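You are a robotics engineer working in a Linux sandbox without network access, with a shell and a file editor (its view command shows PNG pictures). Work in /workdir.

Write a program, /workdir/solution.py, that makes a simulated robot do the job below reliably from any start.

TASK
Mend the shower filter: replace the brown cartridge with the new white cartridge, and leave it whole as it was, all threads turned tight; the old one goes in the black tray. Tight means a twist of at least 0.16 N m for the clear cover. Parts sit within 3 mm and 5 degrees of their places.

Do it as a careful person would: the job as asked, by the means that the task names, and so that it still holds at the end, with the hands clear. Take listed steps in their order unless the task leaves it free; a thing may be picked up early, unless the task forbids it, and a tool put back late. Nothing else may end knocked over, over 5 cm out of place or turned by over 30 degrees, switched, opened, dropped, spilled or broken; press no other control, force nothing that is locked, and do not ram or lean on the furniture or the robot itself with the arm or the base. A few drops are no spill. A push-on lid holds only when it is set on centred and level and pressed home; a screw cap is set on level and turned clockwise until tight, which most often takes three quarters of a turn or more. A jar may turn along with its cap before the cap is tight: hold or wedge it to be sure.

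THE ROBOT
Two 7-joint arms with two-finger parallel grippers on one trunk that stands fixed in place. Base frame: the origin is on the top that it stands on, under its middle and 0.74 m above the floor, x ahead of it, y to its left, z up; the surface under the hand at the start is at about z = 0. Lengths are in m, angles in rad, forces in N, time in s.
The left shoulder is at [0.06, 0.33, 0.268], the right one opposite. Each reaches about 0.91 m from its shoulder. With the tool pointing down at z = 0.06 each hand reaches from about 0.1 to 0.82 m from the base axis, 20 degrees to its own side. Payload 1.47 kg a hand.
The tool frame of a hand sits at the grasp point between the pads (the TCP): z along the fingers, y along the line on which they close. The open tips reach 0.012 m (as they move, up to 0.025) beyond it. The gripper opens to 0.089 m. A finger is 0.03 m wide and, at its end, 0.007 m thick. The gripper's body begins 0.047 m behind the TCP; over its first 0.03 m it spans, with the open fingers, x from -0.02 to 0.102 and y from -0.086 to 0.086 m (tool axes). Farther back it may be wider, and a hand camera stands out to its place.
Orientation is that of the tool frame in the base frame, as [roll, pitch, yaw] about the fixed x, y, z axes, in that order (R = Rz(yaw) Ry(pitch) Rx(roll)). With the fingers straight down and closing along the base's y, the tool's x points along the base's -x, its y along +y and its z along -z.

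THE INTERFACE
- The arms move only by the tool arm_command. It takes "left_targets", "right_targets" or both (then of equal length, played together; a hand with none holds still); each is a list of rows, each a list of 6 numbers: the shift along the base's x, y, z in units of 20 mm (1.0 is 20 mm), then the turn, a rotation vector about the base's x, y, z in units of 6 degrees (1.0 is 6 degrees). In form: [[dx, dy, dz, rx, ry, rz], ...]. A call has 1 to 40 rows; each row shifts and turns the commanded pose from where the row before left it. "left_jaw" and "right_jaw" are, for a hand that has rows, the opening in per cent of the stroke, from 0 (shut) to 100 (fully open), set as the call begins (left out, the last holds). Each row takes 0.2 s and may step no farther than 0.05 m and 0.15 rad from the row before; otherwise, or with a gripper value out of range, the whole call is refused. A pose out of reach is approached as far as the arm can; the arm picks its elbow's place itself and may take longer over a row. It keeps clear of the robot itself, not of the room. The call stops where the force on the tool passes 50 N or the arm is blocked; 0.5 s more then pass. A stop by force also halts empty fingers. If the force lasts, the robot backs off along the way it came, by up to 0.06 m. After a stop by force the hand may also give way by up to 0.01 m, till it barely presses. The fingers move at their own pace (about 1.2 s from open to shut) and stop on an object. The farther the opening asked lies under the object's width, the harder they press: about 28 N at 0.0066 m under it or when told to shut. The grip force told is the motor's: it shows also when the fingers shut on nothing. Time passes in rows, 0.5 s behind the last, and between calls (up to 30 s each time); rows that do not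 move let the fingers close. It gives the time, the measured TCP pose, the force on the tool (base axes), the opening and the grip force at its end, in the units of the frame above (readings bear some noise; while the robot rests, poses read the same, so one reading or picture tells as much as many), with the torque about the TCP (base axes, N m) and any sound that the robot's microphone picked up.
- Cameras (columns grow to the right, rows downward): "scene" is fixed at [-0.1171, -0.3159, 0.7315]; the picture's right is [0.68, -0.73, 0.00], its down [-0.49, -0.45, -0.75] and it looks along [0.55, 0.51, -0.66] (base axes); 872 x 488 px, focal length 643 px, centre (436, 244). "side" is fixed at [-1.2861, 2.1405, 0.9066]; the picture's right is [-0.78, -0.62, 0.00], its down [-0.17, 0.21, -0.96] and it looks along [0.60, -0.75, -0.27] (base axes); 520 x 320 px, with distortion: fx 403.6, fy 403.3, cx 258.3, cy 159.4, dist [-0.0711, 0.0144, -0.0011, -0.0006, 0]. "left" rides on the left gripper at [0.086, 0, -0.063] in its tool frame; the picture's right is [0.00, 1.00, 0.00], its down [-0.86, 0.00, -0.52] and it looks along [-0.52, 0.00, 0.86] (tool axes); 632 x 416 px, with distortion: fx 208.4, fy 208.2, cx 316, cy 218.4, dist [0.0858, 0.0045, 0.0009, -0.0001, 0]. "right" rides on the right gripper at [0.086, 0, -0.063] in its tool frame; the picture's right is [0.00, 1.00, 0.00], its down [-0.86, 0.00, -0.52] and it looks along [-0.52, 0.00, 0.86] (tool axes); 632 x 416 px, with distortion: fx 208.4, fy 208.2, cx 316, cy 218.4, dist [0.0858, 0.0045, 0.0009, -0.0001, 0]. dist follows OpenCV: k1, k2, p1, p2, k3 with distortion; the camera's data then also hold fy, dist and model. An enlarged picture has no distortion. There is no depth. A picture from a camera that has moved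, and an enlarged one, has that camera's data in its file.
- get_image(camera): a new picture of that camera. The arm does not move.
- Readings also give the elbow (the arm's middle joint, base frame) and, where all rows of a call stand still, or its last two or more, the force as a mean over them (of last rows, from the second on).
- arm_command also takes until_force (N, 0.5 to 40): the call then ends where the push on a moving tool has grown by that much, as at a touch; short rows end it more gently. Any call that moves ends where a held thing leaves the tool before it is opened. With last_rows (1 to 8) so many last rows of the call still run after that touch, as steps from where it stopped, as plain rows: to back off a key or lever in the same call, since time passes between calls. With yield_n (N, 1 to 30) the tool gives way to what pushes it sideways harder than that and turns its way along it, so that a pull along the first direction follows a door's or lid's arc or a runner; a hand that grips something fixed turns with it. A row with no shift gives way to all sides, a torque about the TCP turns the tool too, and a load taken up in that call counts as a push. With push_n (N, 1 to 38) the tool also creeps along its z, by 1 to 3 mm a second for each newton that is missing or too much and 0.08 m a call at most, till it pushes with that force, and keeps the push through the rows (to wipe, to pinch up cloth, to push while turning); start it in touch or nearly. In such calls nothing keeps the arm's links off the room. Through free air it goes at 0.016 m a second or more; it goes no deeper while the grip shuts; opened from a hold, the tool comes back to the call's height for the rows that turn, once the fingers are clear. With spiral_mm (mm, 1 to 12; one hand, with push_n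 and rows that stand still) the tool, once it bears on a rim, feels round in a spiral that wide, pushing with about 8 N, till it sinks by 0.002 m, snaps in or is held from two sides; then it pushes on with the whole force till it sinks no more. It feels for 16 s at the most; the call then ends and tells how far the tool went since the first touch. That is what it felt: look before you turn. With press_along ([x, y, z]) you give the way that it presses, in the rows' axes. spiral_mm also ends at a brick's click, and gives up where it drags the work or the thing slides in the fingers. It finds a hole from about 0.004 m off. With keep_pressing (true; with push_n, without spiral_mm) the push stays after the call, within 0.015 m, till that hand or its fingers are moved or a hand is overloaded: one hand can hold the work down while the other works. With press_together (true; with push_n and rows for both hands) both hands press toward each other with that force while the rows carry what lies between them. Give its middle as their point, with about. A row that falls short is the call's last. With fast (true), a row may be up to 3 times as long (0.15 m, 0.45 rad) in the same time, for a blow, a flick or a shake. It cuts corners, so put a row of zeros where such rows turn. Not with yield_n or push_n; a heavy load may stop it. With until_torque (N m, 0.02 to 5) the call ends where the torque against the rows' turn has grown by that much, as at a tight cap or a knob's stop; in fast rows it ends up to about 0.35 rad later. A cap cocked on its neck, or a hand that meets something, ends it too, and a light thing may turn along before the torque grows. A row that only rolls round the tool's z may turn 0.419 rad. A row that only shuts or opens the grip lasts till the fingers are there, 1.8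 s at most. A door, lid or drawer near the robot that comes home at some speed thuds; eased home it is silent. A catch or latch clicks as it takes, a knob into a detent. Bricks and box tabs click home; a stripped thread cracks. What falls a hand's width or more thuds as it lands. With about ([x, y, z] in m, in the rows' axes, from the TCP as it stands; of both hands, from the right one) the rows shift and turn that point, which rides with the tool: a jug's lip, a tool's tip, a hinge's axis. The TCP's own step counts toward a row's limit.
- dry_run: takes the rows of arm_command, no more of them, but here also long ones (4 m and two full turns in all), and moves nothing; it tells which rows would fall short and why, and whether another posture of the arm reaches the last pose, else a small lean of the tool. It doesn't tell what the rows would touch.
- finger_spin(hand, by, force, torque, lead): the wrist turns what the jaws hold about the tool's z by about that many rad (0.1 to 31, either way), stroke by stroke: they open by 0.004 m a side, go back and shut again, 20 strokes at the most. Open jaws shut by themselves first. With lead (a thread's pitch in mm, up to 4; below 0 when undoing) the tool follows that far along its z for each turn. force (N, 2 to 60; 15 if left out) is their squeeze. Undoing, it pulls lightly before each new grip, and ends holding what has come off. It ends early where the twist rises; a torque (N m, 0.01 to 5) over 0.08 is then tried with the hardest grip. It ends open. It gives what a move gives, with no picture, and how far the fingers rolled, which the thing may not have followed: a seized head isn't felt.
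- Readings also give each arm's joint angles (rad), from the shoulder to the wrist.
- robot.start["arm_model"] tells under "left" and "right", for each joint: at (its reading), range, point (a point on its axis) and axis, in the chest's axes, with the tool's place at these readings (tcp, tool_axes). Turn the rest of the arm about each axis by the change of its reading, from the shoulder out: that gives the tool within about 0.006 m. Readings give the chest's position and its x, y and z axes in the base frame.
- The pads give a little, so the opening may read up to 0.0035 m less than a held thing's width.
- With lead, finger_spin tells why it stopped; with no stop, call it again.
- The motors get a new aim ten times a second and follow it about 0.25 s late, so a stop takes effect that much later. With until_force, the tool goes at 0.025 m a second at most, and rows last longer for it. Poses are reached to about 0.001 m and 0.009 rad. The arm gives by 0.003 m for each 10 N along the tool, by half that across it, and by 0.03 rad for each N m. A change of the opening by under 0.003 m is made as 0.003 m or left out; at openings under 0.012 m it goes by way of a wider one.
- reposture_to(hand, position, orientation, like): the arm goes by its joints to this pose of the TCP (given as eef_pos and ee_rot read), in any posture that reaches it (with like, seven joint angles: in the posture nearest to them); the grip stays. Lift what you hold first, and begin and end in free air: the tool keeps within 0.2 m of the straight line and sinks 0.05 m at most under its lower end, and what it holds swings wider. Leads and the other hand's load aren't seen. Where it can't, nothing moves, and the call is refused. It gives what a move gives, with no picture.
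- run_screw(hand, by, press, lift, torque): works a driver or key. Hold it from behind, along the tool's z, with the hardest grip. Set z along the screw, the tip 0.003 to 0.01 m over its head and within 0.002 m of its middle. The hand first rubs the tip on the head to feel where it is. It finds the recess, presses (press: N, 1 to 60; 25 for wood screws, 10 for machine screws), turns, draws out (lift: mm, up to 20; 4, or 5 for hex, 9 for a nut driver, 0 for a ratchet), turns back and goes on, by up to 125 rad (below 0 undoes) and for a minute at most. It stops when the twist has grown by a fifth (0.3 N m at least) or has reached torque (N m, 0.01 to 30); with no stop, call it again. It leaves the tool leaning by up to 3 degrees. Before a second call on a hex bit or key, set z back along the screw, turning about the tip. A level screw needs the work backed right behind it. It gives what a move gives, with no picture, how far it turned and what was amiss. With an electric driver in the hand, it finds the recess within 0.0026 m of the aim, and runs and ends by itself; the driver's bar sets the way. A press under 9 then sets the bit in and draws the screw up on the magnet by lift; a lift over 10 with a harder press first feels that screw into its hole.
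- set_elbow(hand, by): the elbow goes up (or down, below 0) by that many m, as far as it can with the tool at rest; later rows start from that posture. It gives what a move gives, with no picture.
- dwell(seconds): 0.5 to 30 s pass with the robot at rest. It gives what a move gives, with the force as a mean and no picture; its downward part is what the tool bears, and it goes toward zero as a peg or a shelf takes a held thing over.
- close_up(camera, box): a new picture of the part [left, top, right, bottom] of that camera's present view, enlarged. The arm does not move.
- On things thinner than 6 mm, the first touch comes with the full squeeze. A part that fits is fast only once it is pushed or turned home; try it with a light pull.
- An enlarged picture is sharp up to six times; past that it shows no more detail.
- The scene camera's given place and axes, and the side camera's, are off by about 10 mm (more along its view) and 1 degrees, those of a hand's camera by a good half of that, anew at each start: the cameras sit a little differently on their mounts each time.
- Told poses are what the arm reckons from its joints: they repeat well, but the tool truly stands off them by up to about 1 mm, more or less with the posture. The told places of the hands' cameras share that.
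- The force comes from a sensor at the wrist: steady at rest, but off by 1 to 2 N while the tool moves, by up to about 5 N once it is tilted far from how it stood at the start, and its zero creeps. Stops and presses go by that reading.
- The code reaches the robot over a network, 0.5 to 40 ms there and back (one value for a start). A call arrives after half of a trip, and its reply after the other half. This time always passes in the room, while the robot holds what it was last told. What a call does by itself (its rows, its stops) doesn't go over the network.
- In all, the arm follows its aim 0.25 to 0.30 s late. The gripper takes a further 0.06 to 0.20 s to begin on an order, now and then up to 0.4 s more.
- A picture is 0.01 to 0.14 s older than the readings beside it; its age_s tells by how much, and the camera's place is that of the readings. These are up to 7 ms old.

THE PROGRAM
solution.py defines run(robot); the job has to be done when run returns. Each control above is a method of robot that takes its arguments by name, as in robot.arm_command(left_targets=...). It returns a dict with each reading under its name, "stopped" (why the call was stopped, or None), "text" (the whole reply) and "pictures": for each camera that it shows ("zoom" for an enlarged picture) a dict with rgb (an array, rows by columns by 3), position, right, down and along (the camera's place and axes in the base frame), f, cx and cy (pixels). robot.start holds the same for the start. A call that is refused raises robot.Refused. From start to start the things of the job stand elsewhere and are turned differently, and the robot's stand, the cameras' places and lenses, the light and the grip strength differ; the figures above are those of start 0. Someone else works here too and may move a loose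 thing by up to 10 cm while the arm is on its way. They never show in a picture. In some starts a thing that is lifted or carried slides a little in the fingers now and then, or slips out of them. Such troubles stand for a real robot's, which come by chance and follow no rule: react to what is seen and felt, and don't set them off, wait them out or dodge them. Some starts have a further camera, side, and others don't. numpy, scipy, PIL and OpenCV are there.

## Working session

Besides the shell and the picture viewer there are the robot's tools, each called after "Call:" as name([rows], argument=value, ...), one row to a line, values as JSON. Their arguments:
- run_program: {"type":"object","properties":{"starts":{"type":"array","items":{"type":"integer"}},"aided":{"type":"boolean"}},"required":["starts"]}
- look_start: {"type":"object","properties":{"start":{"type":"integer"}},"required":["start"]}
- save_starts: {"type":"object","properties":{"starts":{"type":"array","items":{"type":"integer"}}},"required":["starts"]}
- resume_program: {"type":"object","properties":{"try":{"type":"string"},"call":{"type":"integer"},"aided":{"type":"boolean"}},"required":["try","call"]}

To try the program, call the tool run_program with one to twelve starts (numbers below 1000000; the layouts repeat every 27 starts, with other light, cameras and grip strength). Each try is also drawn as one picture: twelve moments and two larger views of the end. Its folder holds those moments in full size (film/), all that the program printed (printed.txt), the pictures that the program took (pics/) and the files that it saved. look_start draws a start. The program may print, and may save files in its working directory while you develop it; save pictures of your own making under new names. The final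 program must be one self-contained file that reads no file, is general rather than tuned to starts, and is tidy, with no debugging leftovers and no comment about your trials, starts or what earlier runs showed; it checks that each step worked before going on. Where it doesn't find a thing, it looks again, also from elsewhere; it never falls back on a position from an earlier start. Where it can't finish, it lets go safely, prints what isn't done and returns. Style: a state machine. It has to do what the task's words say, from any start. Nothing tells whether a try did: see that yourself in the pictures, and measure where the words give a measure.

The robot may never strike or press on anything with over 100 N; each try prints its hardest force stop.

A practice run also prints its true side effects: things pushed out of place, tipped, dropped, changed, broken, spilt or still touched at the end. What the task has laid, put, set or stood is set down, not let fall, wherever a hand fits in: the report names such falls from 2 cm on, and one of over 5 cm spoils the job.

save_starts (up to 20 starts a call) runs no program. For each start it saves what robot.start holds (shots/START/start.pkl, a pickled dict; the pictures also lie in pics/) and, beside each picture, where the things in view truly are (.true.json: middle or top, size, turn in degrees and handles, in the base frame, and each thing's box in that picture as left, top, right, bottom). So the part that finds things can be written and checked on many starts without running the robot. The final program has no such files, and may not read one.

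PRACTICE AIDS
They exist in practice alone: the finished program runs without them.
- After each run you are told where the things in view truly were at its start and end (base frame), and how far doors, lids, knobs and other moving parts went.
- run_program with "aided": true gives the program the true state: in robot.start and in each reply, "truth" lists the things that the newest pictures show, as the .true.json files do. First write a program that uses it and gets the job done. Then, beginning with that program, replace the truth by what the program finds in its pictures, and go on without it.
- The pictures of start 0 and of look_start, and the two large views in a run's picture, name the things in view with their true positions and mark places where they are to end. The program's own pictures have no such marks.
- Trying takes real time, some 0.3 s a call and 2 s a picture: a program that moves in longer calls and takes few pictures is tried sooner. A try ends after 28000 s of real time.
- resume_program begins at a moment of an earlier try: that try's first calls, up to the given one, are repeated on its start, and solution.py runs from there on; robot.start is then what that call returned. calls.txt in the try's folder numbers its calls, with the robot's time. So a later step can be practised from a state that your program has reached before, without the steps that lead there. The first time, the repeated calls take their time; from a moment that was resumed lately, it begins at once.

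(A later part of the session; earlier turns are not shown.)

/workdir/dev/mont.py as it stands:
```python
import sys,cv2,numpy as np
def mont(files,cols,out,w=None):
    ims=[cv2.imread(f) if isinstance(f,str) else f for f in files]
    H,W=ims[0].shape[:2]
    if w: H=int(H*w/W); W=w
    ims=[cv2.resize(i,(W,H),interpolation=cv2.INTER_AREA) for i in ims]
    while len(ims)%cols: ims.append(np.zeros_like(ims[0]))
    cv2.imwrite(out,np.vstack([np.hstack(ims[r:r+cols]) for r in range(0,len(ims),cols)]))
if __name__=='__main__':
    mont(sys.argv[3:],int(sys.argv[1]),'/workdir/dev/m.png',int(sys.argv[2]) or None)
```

View /workdir/dev/m.png

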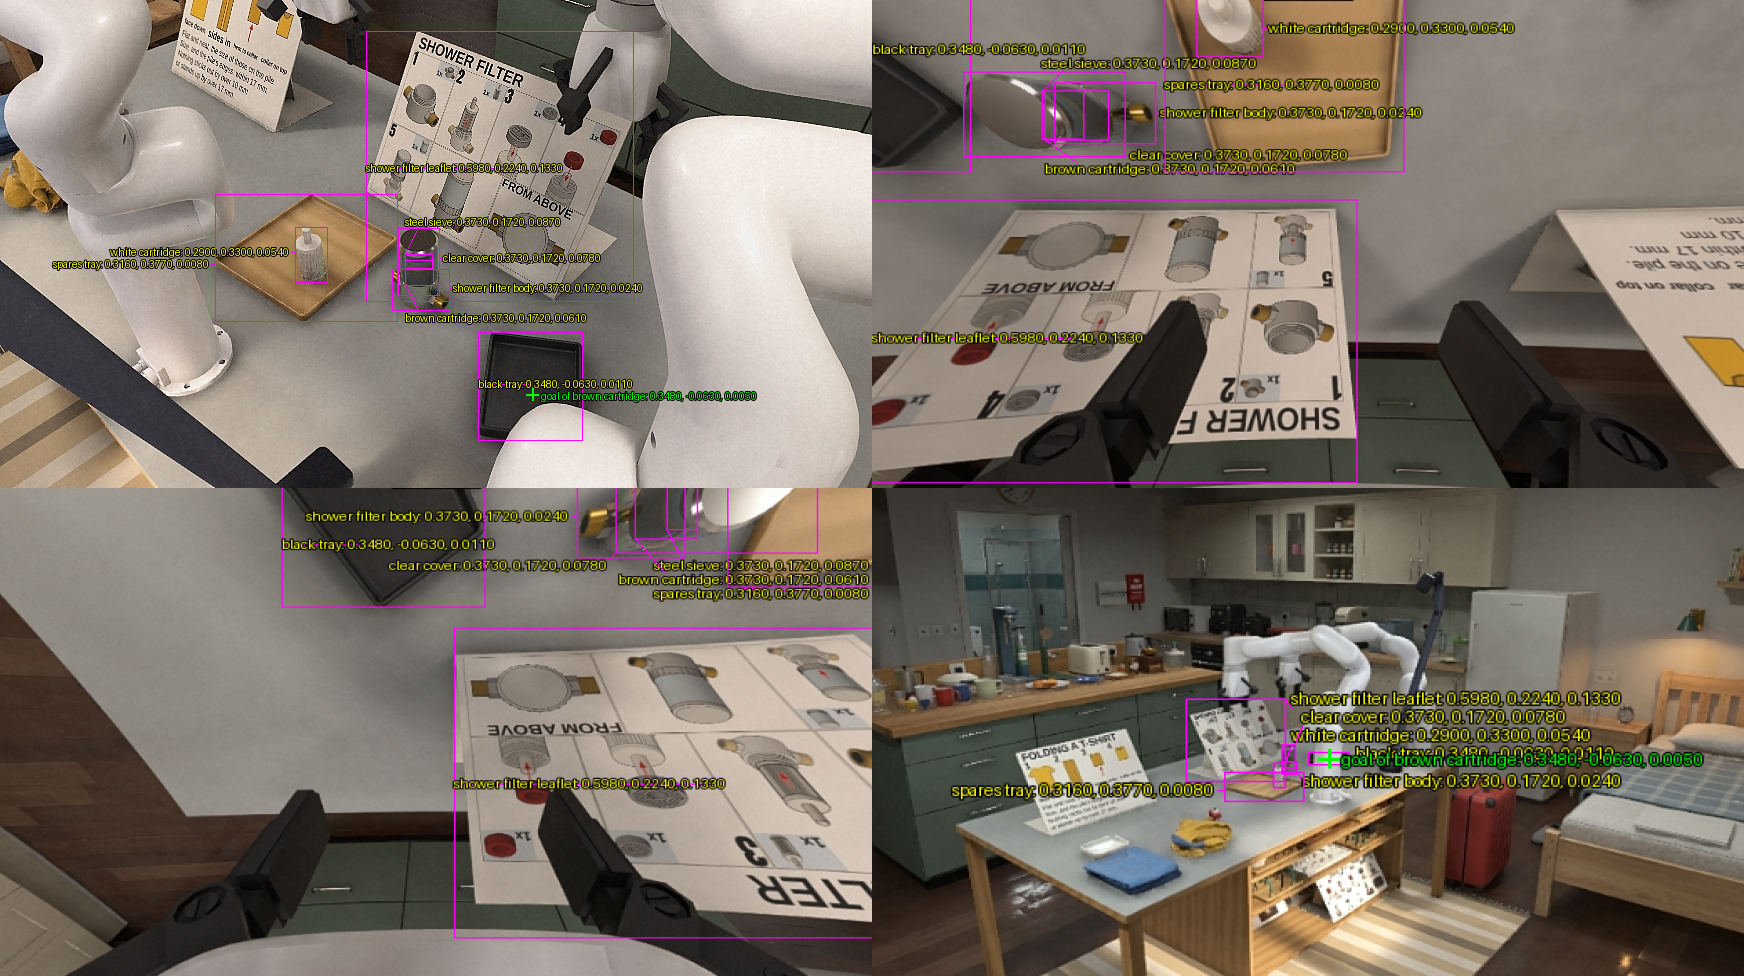

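```bash
cd /workdir; ls runs/005_start0/pics runs/007_start0/pics runs/009_start0/pics runs/012_start0/pics | grep png | tr '\n' ' '; python3 dev/mont.py 3 0 runs/004_start0/pics/0{02,04,06,09,12,14,19,25,32}_left.png
```

```text
000_left.png 000_right.png 000_scene.png 000_side.png 012_scene.png 014_scene.png 016_scene.png 018_scene.png 020_scene.png 022_scene.png 024_scene.png 026_scene.png 028_scene.png 030_scene.png 032_scene.png 034_scene.png 036_scene.png 038_scene.png 041_scene.png 000_left.png 000_right.png 000_scene.png 000_side.png 014_scene.png 019_scene.png 021_scene.png 023_scene.png 025_scene.png 027_scene.png 029_scene.png 031_scene.png 033_scene.png 035_scene.png 037_scene.png 040_scene.png 112_scene.png 117_scene.png 121_scene.png 125_scene.png 129_scene.png 133_scene.png 137_scene.png 141_scene.png 145_scene.png 149_scene.png 153_scene.png 157_scene.png 161_scene.png 165_scene.png 170_scene.png 174_scene.png 178_scene.png 182_scene.png 186_scene.png 190_scene.png 194_scene.png 198_scene.png 202_scene.png 206_scene.png 210_scene.png 214_scene.png 218_scene.png 223_scene.png 227_scene.png 229_zoom.png 236_scene.png 239_zoom.png 285_left.png 292_left.png 320_left.png 354_left.png 356_zoom.png 357_zoom.png 386_left.png 389_scene.png 398_zoom.png 399_zoom.png 421_left.png 432_zoom.png 433_zoom.png 450_left.png 
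```

View /workdir/dev/m.png

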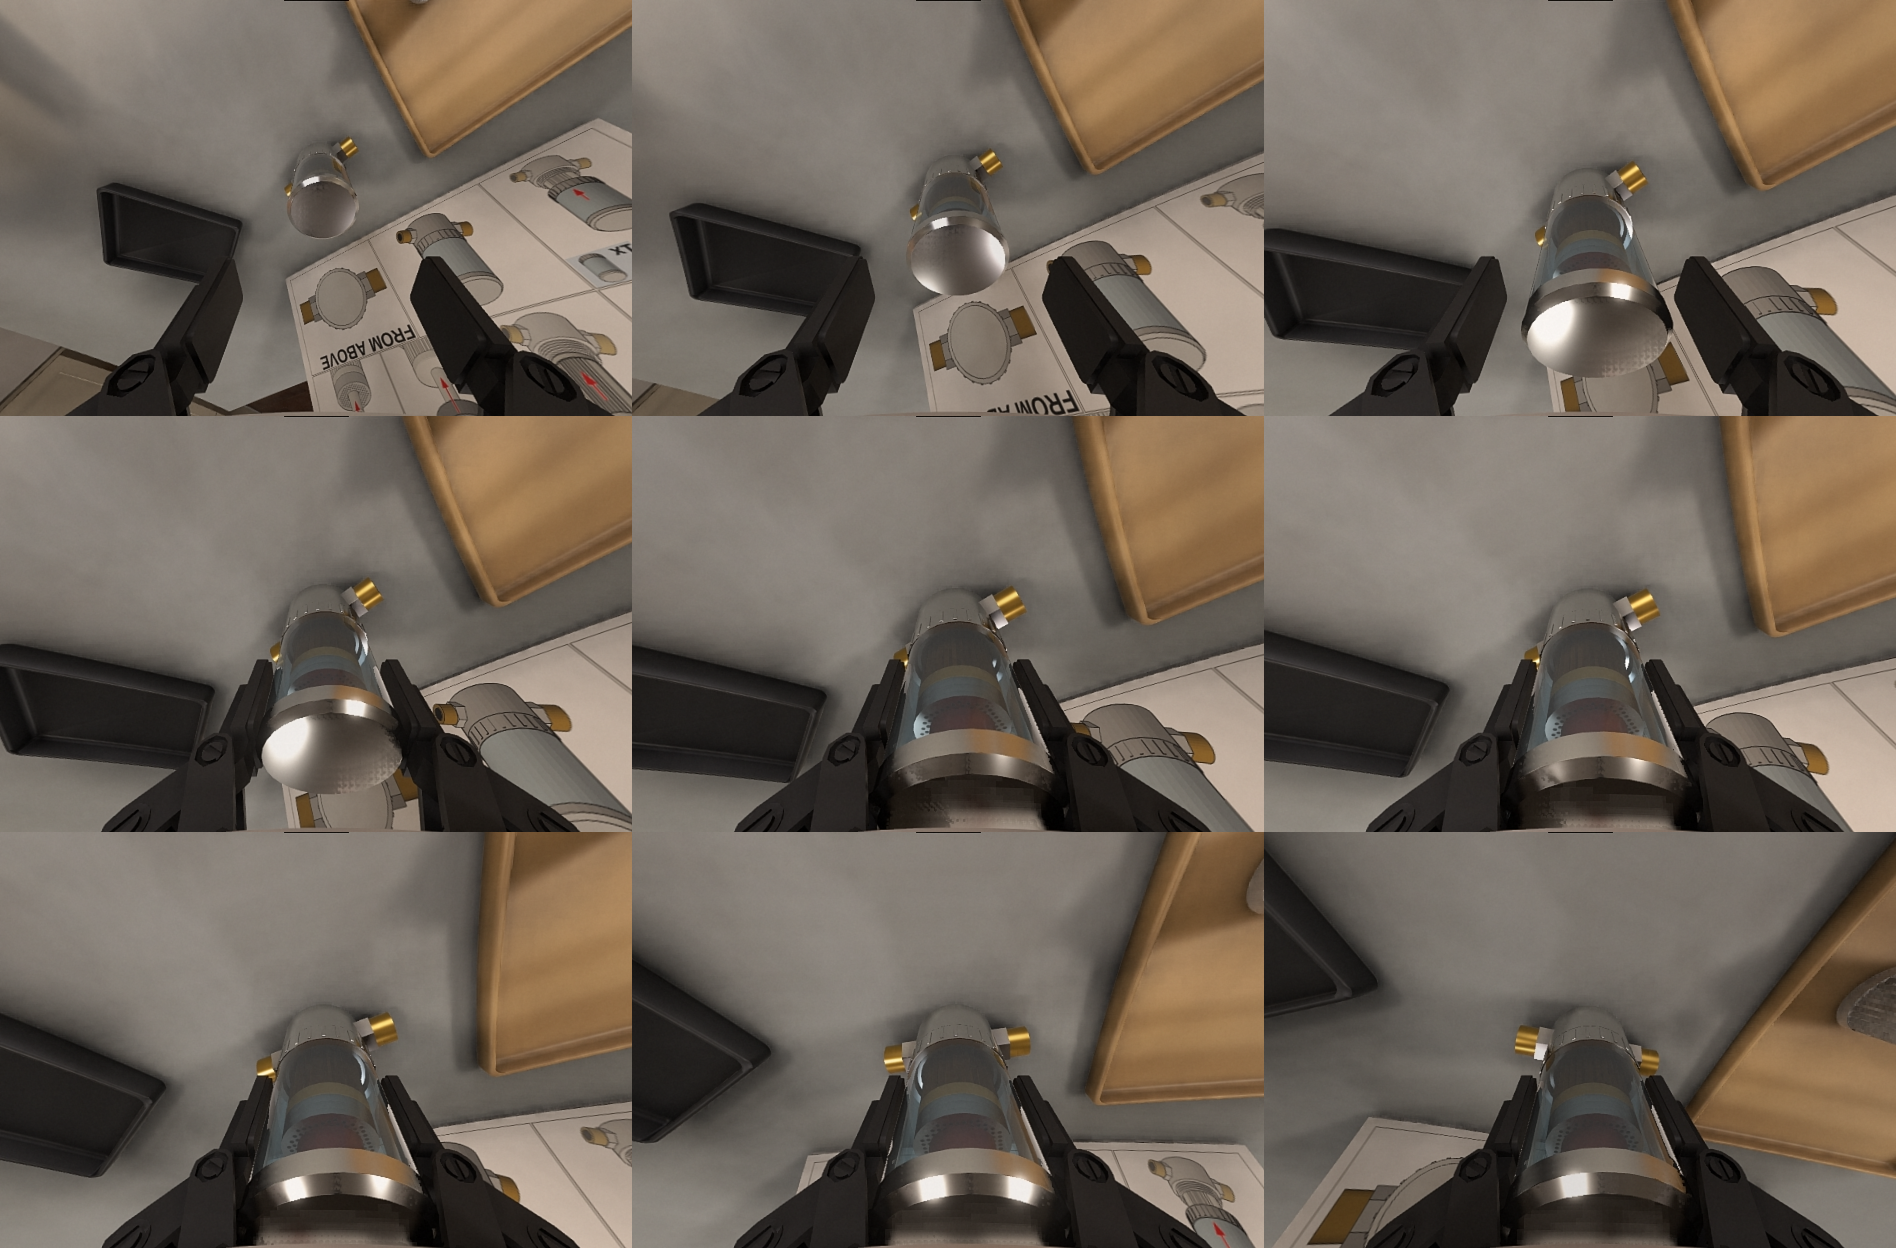

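```bash
cd /workdir; python3 dev/mont.py 4 470 runs/012_start0/pics/{285_left,292_left,320_left,354_left,356_zoom,357_zoom,386_left,398_zoom,399_zoom,421_left,432_zoom,433_zoom,450_left}.png runs/009_start0/pics/{229,239}_zoom.png; cat runs/012_start0/pics/356_zoom.json; python3 -c "
import cv2;print(cv2.imread('runs/012_start0/pics/356_zoom.png').shape)"
```

```text
{"position": [0.3925, 0.2547, 0.233], "right": [0.9857, -0.1683, 0.0002], "down": [-0.144, -0.8427, 0.5188], "along": [-0.0871, -0.5115, -0.8549], "f": 1046.7, "cx": 318.5, "cy": 321.3, "age_s": 0.02}(415, 632, 3)
```

View /workdir/dev/m.png

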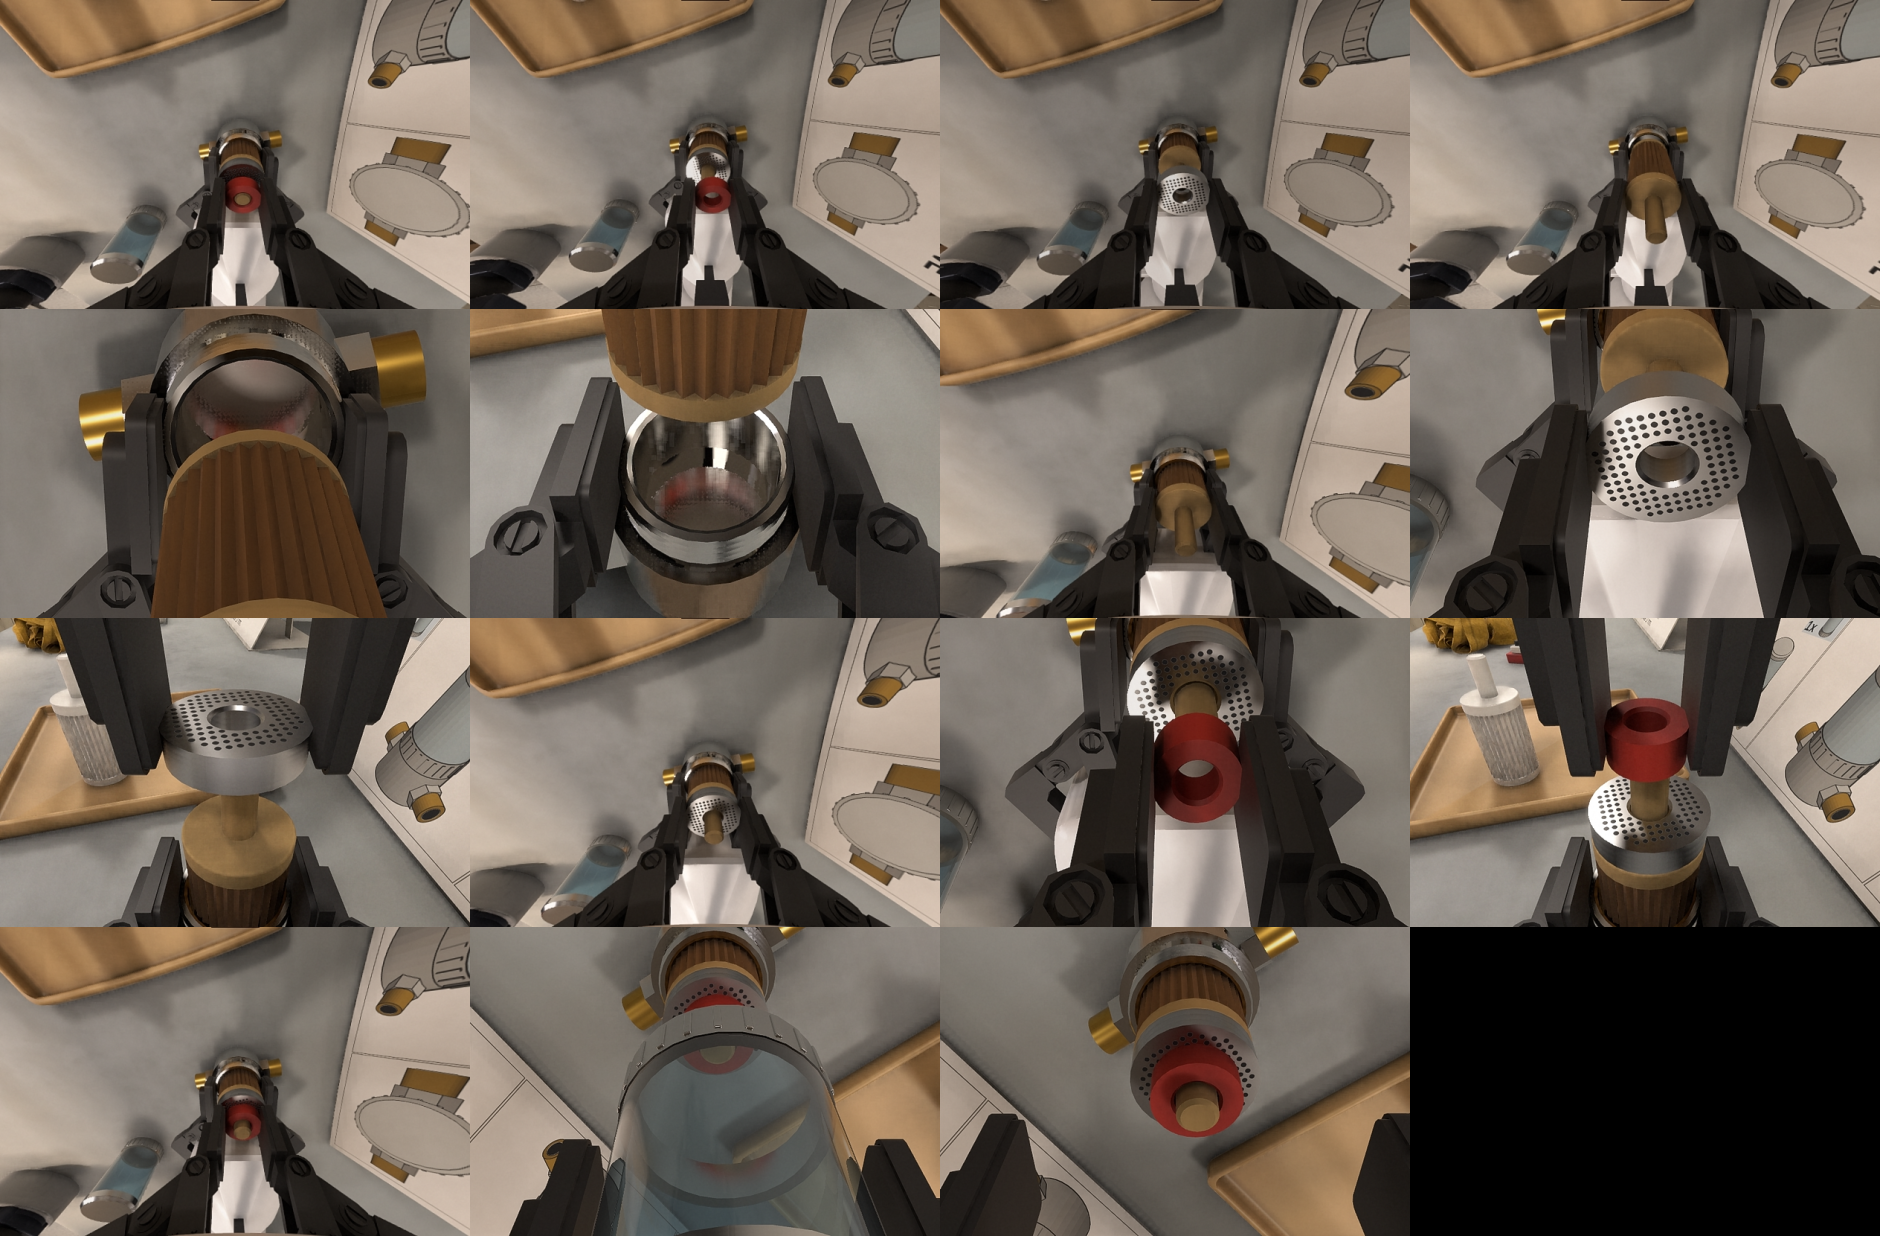

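```bash
cd /workdir; df -h . | tail -1; grep -n "stopped" runs/012_start0/printed.txt runs/014_start0/printed.txt runs/009_start0/printed.txt | cut -c1-290 | head -20; echo; sed -n 1,30p runs/014_start0/printed.txt | cut -c1-220
```

```text
/dev/vda        252G  1.7G   80G   3% /
runs/014_start0/printed.txt:2:go t 398.1 p [0.3832 0.1695 0.1101] yaw -28.9 F [-0.2  1.   0.7] M [-0.04  0.1  -0.02] w 0.058 27.6 j7 2.557 {'stopped': 'stopped in row 9 (left hand): the force on the tool changed by as much as was asked; the c'}
runs/014_start0/printed.txt:10: t 439.4 p [0.3854 0.1684 0.0908] yaw 87.4 F [0.9 1.7 0.6] M [ 0.06  0.11 -0.03] w 0.0573 27.7 j7 -1.213 {'stopped': 'stopped in row 12 (left hand): the torque grew by the amount asked; the commanded pose is '}
runs/009_start0/printed.txt:45:go t 201.1 p [0.2    0.0491 0.0601] yaw 57.7 F [ 0.1 -0.2  0.5] M [ 0.02 -0.01  0.  ] w 0.0575 27.2 j7 -1.15 {'stopped': "stopped in row 10 (left hand): the force on the tool changed by as much as was asked; the commanded pose now lies on the row's line, as f

   TRUTH [('shower filter body', [0.382, 0.169, 0.024], 1.0, 0), ('clear cover', [0.2, 0.049, 0.043], 18.0, 0)]
go t 398.1 p [0.3832 0.1695 0.1101] yaw -28.9 F [-0.2  1.   0.7] M [-0.04  0.1  -0.02] w 0.058 27.6 j7 2.557 {'stopped': 'stopped in row 9 (left hand): the force on the tool changed by as much as was asked; the c'}
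   TRUTH [('shower filter body', [0.383, 0.17, 0.024], 1.0, 0), ('clear cover', [0.383, 0.17, 0.087], 19.0, 1)]
 t 403.3 p [0.3844 0.1688 0.1077] yaw 56.2 F [-0.7  0.7  7.1] M [-0.15 -0.11  0.04] w 0.058 27.9 j7 -1.799 {'stops so far': '3, the hardest at 54 N'}
   TRUTH [('shower filter body', [0.385, 0.169, 0.024], -5.0, 0), ('clear cover', [0.385, 0.169, 0.085], 104.0, 0)]
 t 414.4 p [0.3855 0.1681 0.1024] yaw 56.2 F [-0.3 -0.6  8.5] M [0.1  0.25 0.04] w 0.058 27.4 j7 -1.761 {'stops so far': '3, the hardest at 54 N'}
   TRUTH [('shower filter body', [0.386, 0.169, 0.024], -10.0, 0), ('clear cover', [0.386, 0.169, 0.082], -171.0, 0)]
 t 426.4 p [0.3834 0.1687 0.0963] yaw 56.0 F [-3.2 -1.4  7.6] M [0.04 0.16 0.04] w 0.0575 26.9 j7 -1.759 {'stops so far': '3, the hardest at 54 N'}
   TRUTH [('shower filter body', [0.385, 0.171, 0.024], -6.0, 0), ('clear cover', [0.385, 0.171, 0.08], -86.0, 0)]
 t 439.4 p [0.3854 0.1684 0.0908] yaw 87.4 F [0.9 1.7 0.6] M [ 0.06  0.11 -0.03] w 0.0573 27.7 j7 -1.213 {'stopped': 'stopped in row 12 (left hand): the torque grew by the amount asked; the commanded pose is '}
   TRUTH [('shower filter body', [0.386, 0.169, 0.024], -9.0, 0), ('clear cover', [0.386, 0.169, 0.078], 30.0, 0)]
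jaw t 440.6 p [0.3854 0.1685 0.0908] yaw 87.4 F [0.3 0.2 0.2] M [-0.02  0.05  0.01] w 0.0752 0.1 j7 -1.213 {'stops so far': '3, the hardest at 54 N'}
   TRUTH [('shower filter body', [0.386, 0.169, 0.024], -9.0, 0), ('clear cover', [0.386, 0.169, 0.078], 30.0, 0)]
go t 444.4 p [0.385  0.1681 0.0834] yaw -28.7 F [0.5 0.3 0.4] M [-0.05  0.07  0.  ] w 0.0752 0.1 j7 -3.039 {'stops so far': '3, the hardest at 54 N'}
jaw t 446.3 p [0.3853 0.1681 0.0837] yaw -28.7 F [-0.4 -0.2  0.6] M [0.03 0.01 0.01] w 0.0573 27.7 j7 -3.04 {'stops so far': '3, the hardest at 54 N'}
 t 448.0 p [0.3909 0.1657 0.0794] yaw -28.6 F [-6.1  2.2 32.3] M [0.05 0.17 0.03] w 0.0568 28.2 j7 -3.037 {'stops so far': '3, the hardest at 54 N'}
 t 449.0 p [0.3921 0.1655 0.0792] yaw -32.5 F [-9.5  5.3 39.8] M [-0.04  0.23  0.12] w 0.0568 27.8 j7 -3.042 {'stops so far': '3, the hardest at 54 N'}
   TRUTH [('shower filter body', [0.391, 0.166, 0.023], -11.0, 0), ('clear cover', [0.391, 0.166, 0.078], 24.0, 0)]
 t 450.0 p [0.3921 0.1655 0.0792] yaw -36.2 F [-3.4  2.2 29.9] M [0.04 0.17 0.17] w 0.0568 28.1 j7 -3.058 {'stops so far': '3, the hardest at 54 N'}
 t 450.9 p [0.3923 0.1653 0.0792] yaw -40.3 F [-7.2  5.7 40.6] M [0.01 0.31 0.19] w 0.0568 28.1 j7 -3.065 {'stops so far': '3, the hardest at 54 N'}
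 t 451.9 p [0.3926 0.1651 0.0791] yaw -44.5 F [-4.   3.7 35.1] M [-0.19  0.13  0.21] w 0.0573 27.9 j7 -3.072 {'stops so far': '3, the hardest at 54 N'}
   TRUTH [('shower filter body', [0.392, 0.166, 0.023], -13.0, 0), ('clear cover', [0.392, 0.166, 0.078], 12.0, 0)]
 t 452.8 p [0.393 0.165 0.079] yaw -48.3 F [-0.2  2.  32.3] M [-0.02  0.28  0.27] w 0.0573 27.7 j7 -3.079 {'stops so far': '3, the hardest at 54 N'}
 t 453.8 p [0.3931 0.1648 0.079 ] yaw -52.2 F [-1.9  2.9 36.8] M [-0.15  0.19  0.28] w 0.0573 27.3 j7 -3.084 {'stops so far': '3, the hardest at 54 N'}
 t 454.8 p [0.3933 0.1644 0.0793] yaw -56.2 F [ 1.4  0.9 34.4] M [-0.1   0.22  0.35] w 0.0568 27.2 j7 -3.086 {'stops so far': '3, the hardest at 54 N'}
   TRUTH [('shower filter body', [0.393, 0.166, 0.023], -17.0, 0), ('clear cover', [0.393, 0.165, 0.078], 0.0, 0)]
 t 455.7 p [0.3931 0.1635 0.0795] yaw -60.3 F [ 2.7 -1.1 34.6] M [-0.1   0.27  0.33] w 0.0573 27.9 j7 -3.089 {'stops so far': '3, the hardest at 54 N'}
 t 456.7 p [0.3924 0.163  0.0793] yaw -64.5 F [ 1.9 -1.8 35.8] M [-0.05  0.29  0.36] w 0.0573 28.4 j7 -3.087 {'stops so far': '3, the hardest at 54 N'}
 t 457.6 p [0.3915 0.1628 0.0791] yaw -68.2 F [ 0.8 -2.3 35.8] M [-0.05  0.3   0.36] w 0.0573 28.2 j7 -3.084 {'stops so far': '3, the hardest at 54 N'}
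   TRUTH [('shower filter body', [0.391, 0.164, 0.023], -29.0, 0), ('clear cover', [0.391, 0.164, 0.078], -12.0, 0)]
```

```bash
cd /workdir; cut -c1-200 runs/006_start2/printed.txt | head -40; python3 dev/mont.py 6 316 $(for s in $(seq 0 23); do ls shots/$s/pics/*left.png; done)
```

```text
grip 27.6 body yaw -95.0
[(-0.24, 34), (-0.3, 40), (-0.34, 39), (-0.29, 40), (-0.24, 39), (-0.21, 39), (-0.16, 40), (-0.12, 39), (-0.07, 40)]
   TRUTH [('shower filter body', [0.352, 0.13, 0.023], -87.0, 0), ('clear cover', [0.352, 0.13, 0.078], -59.0, 0)]
```

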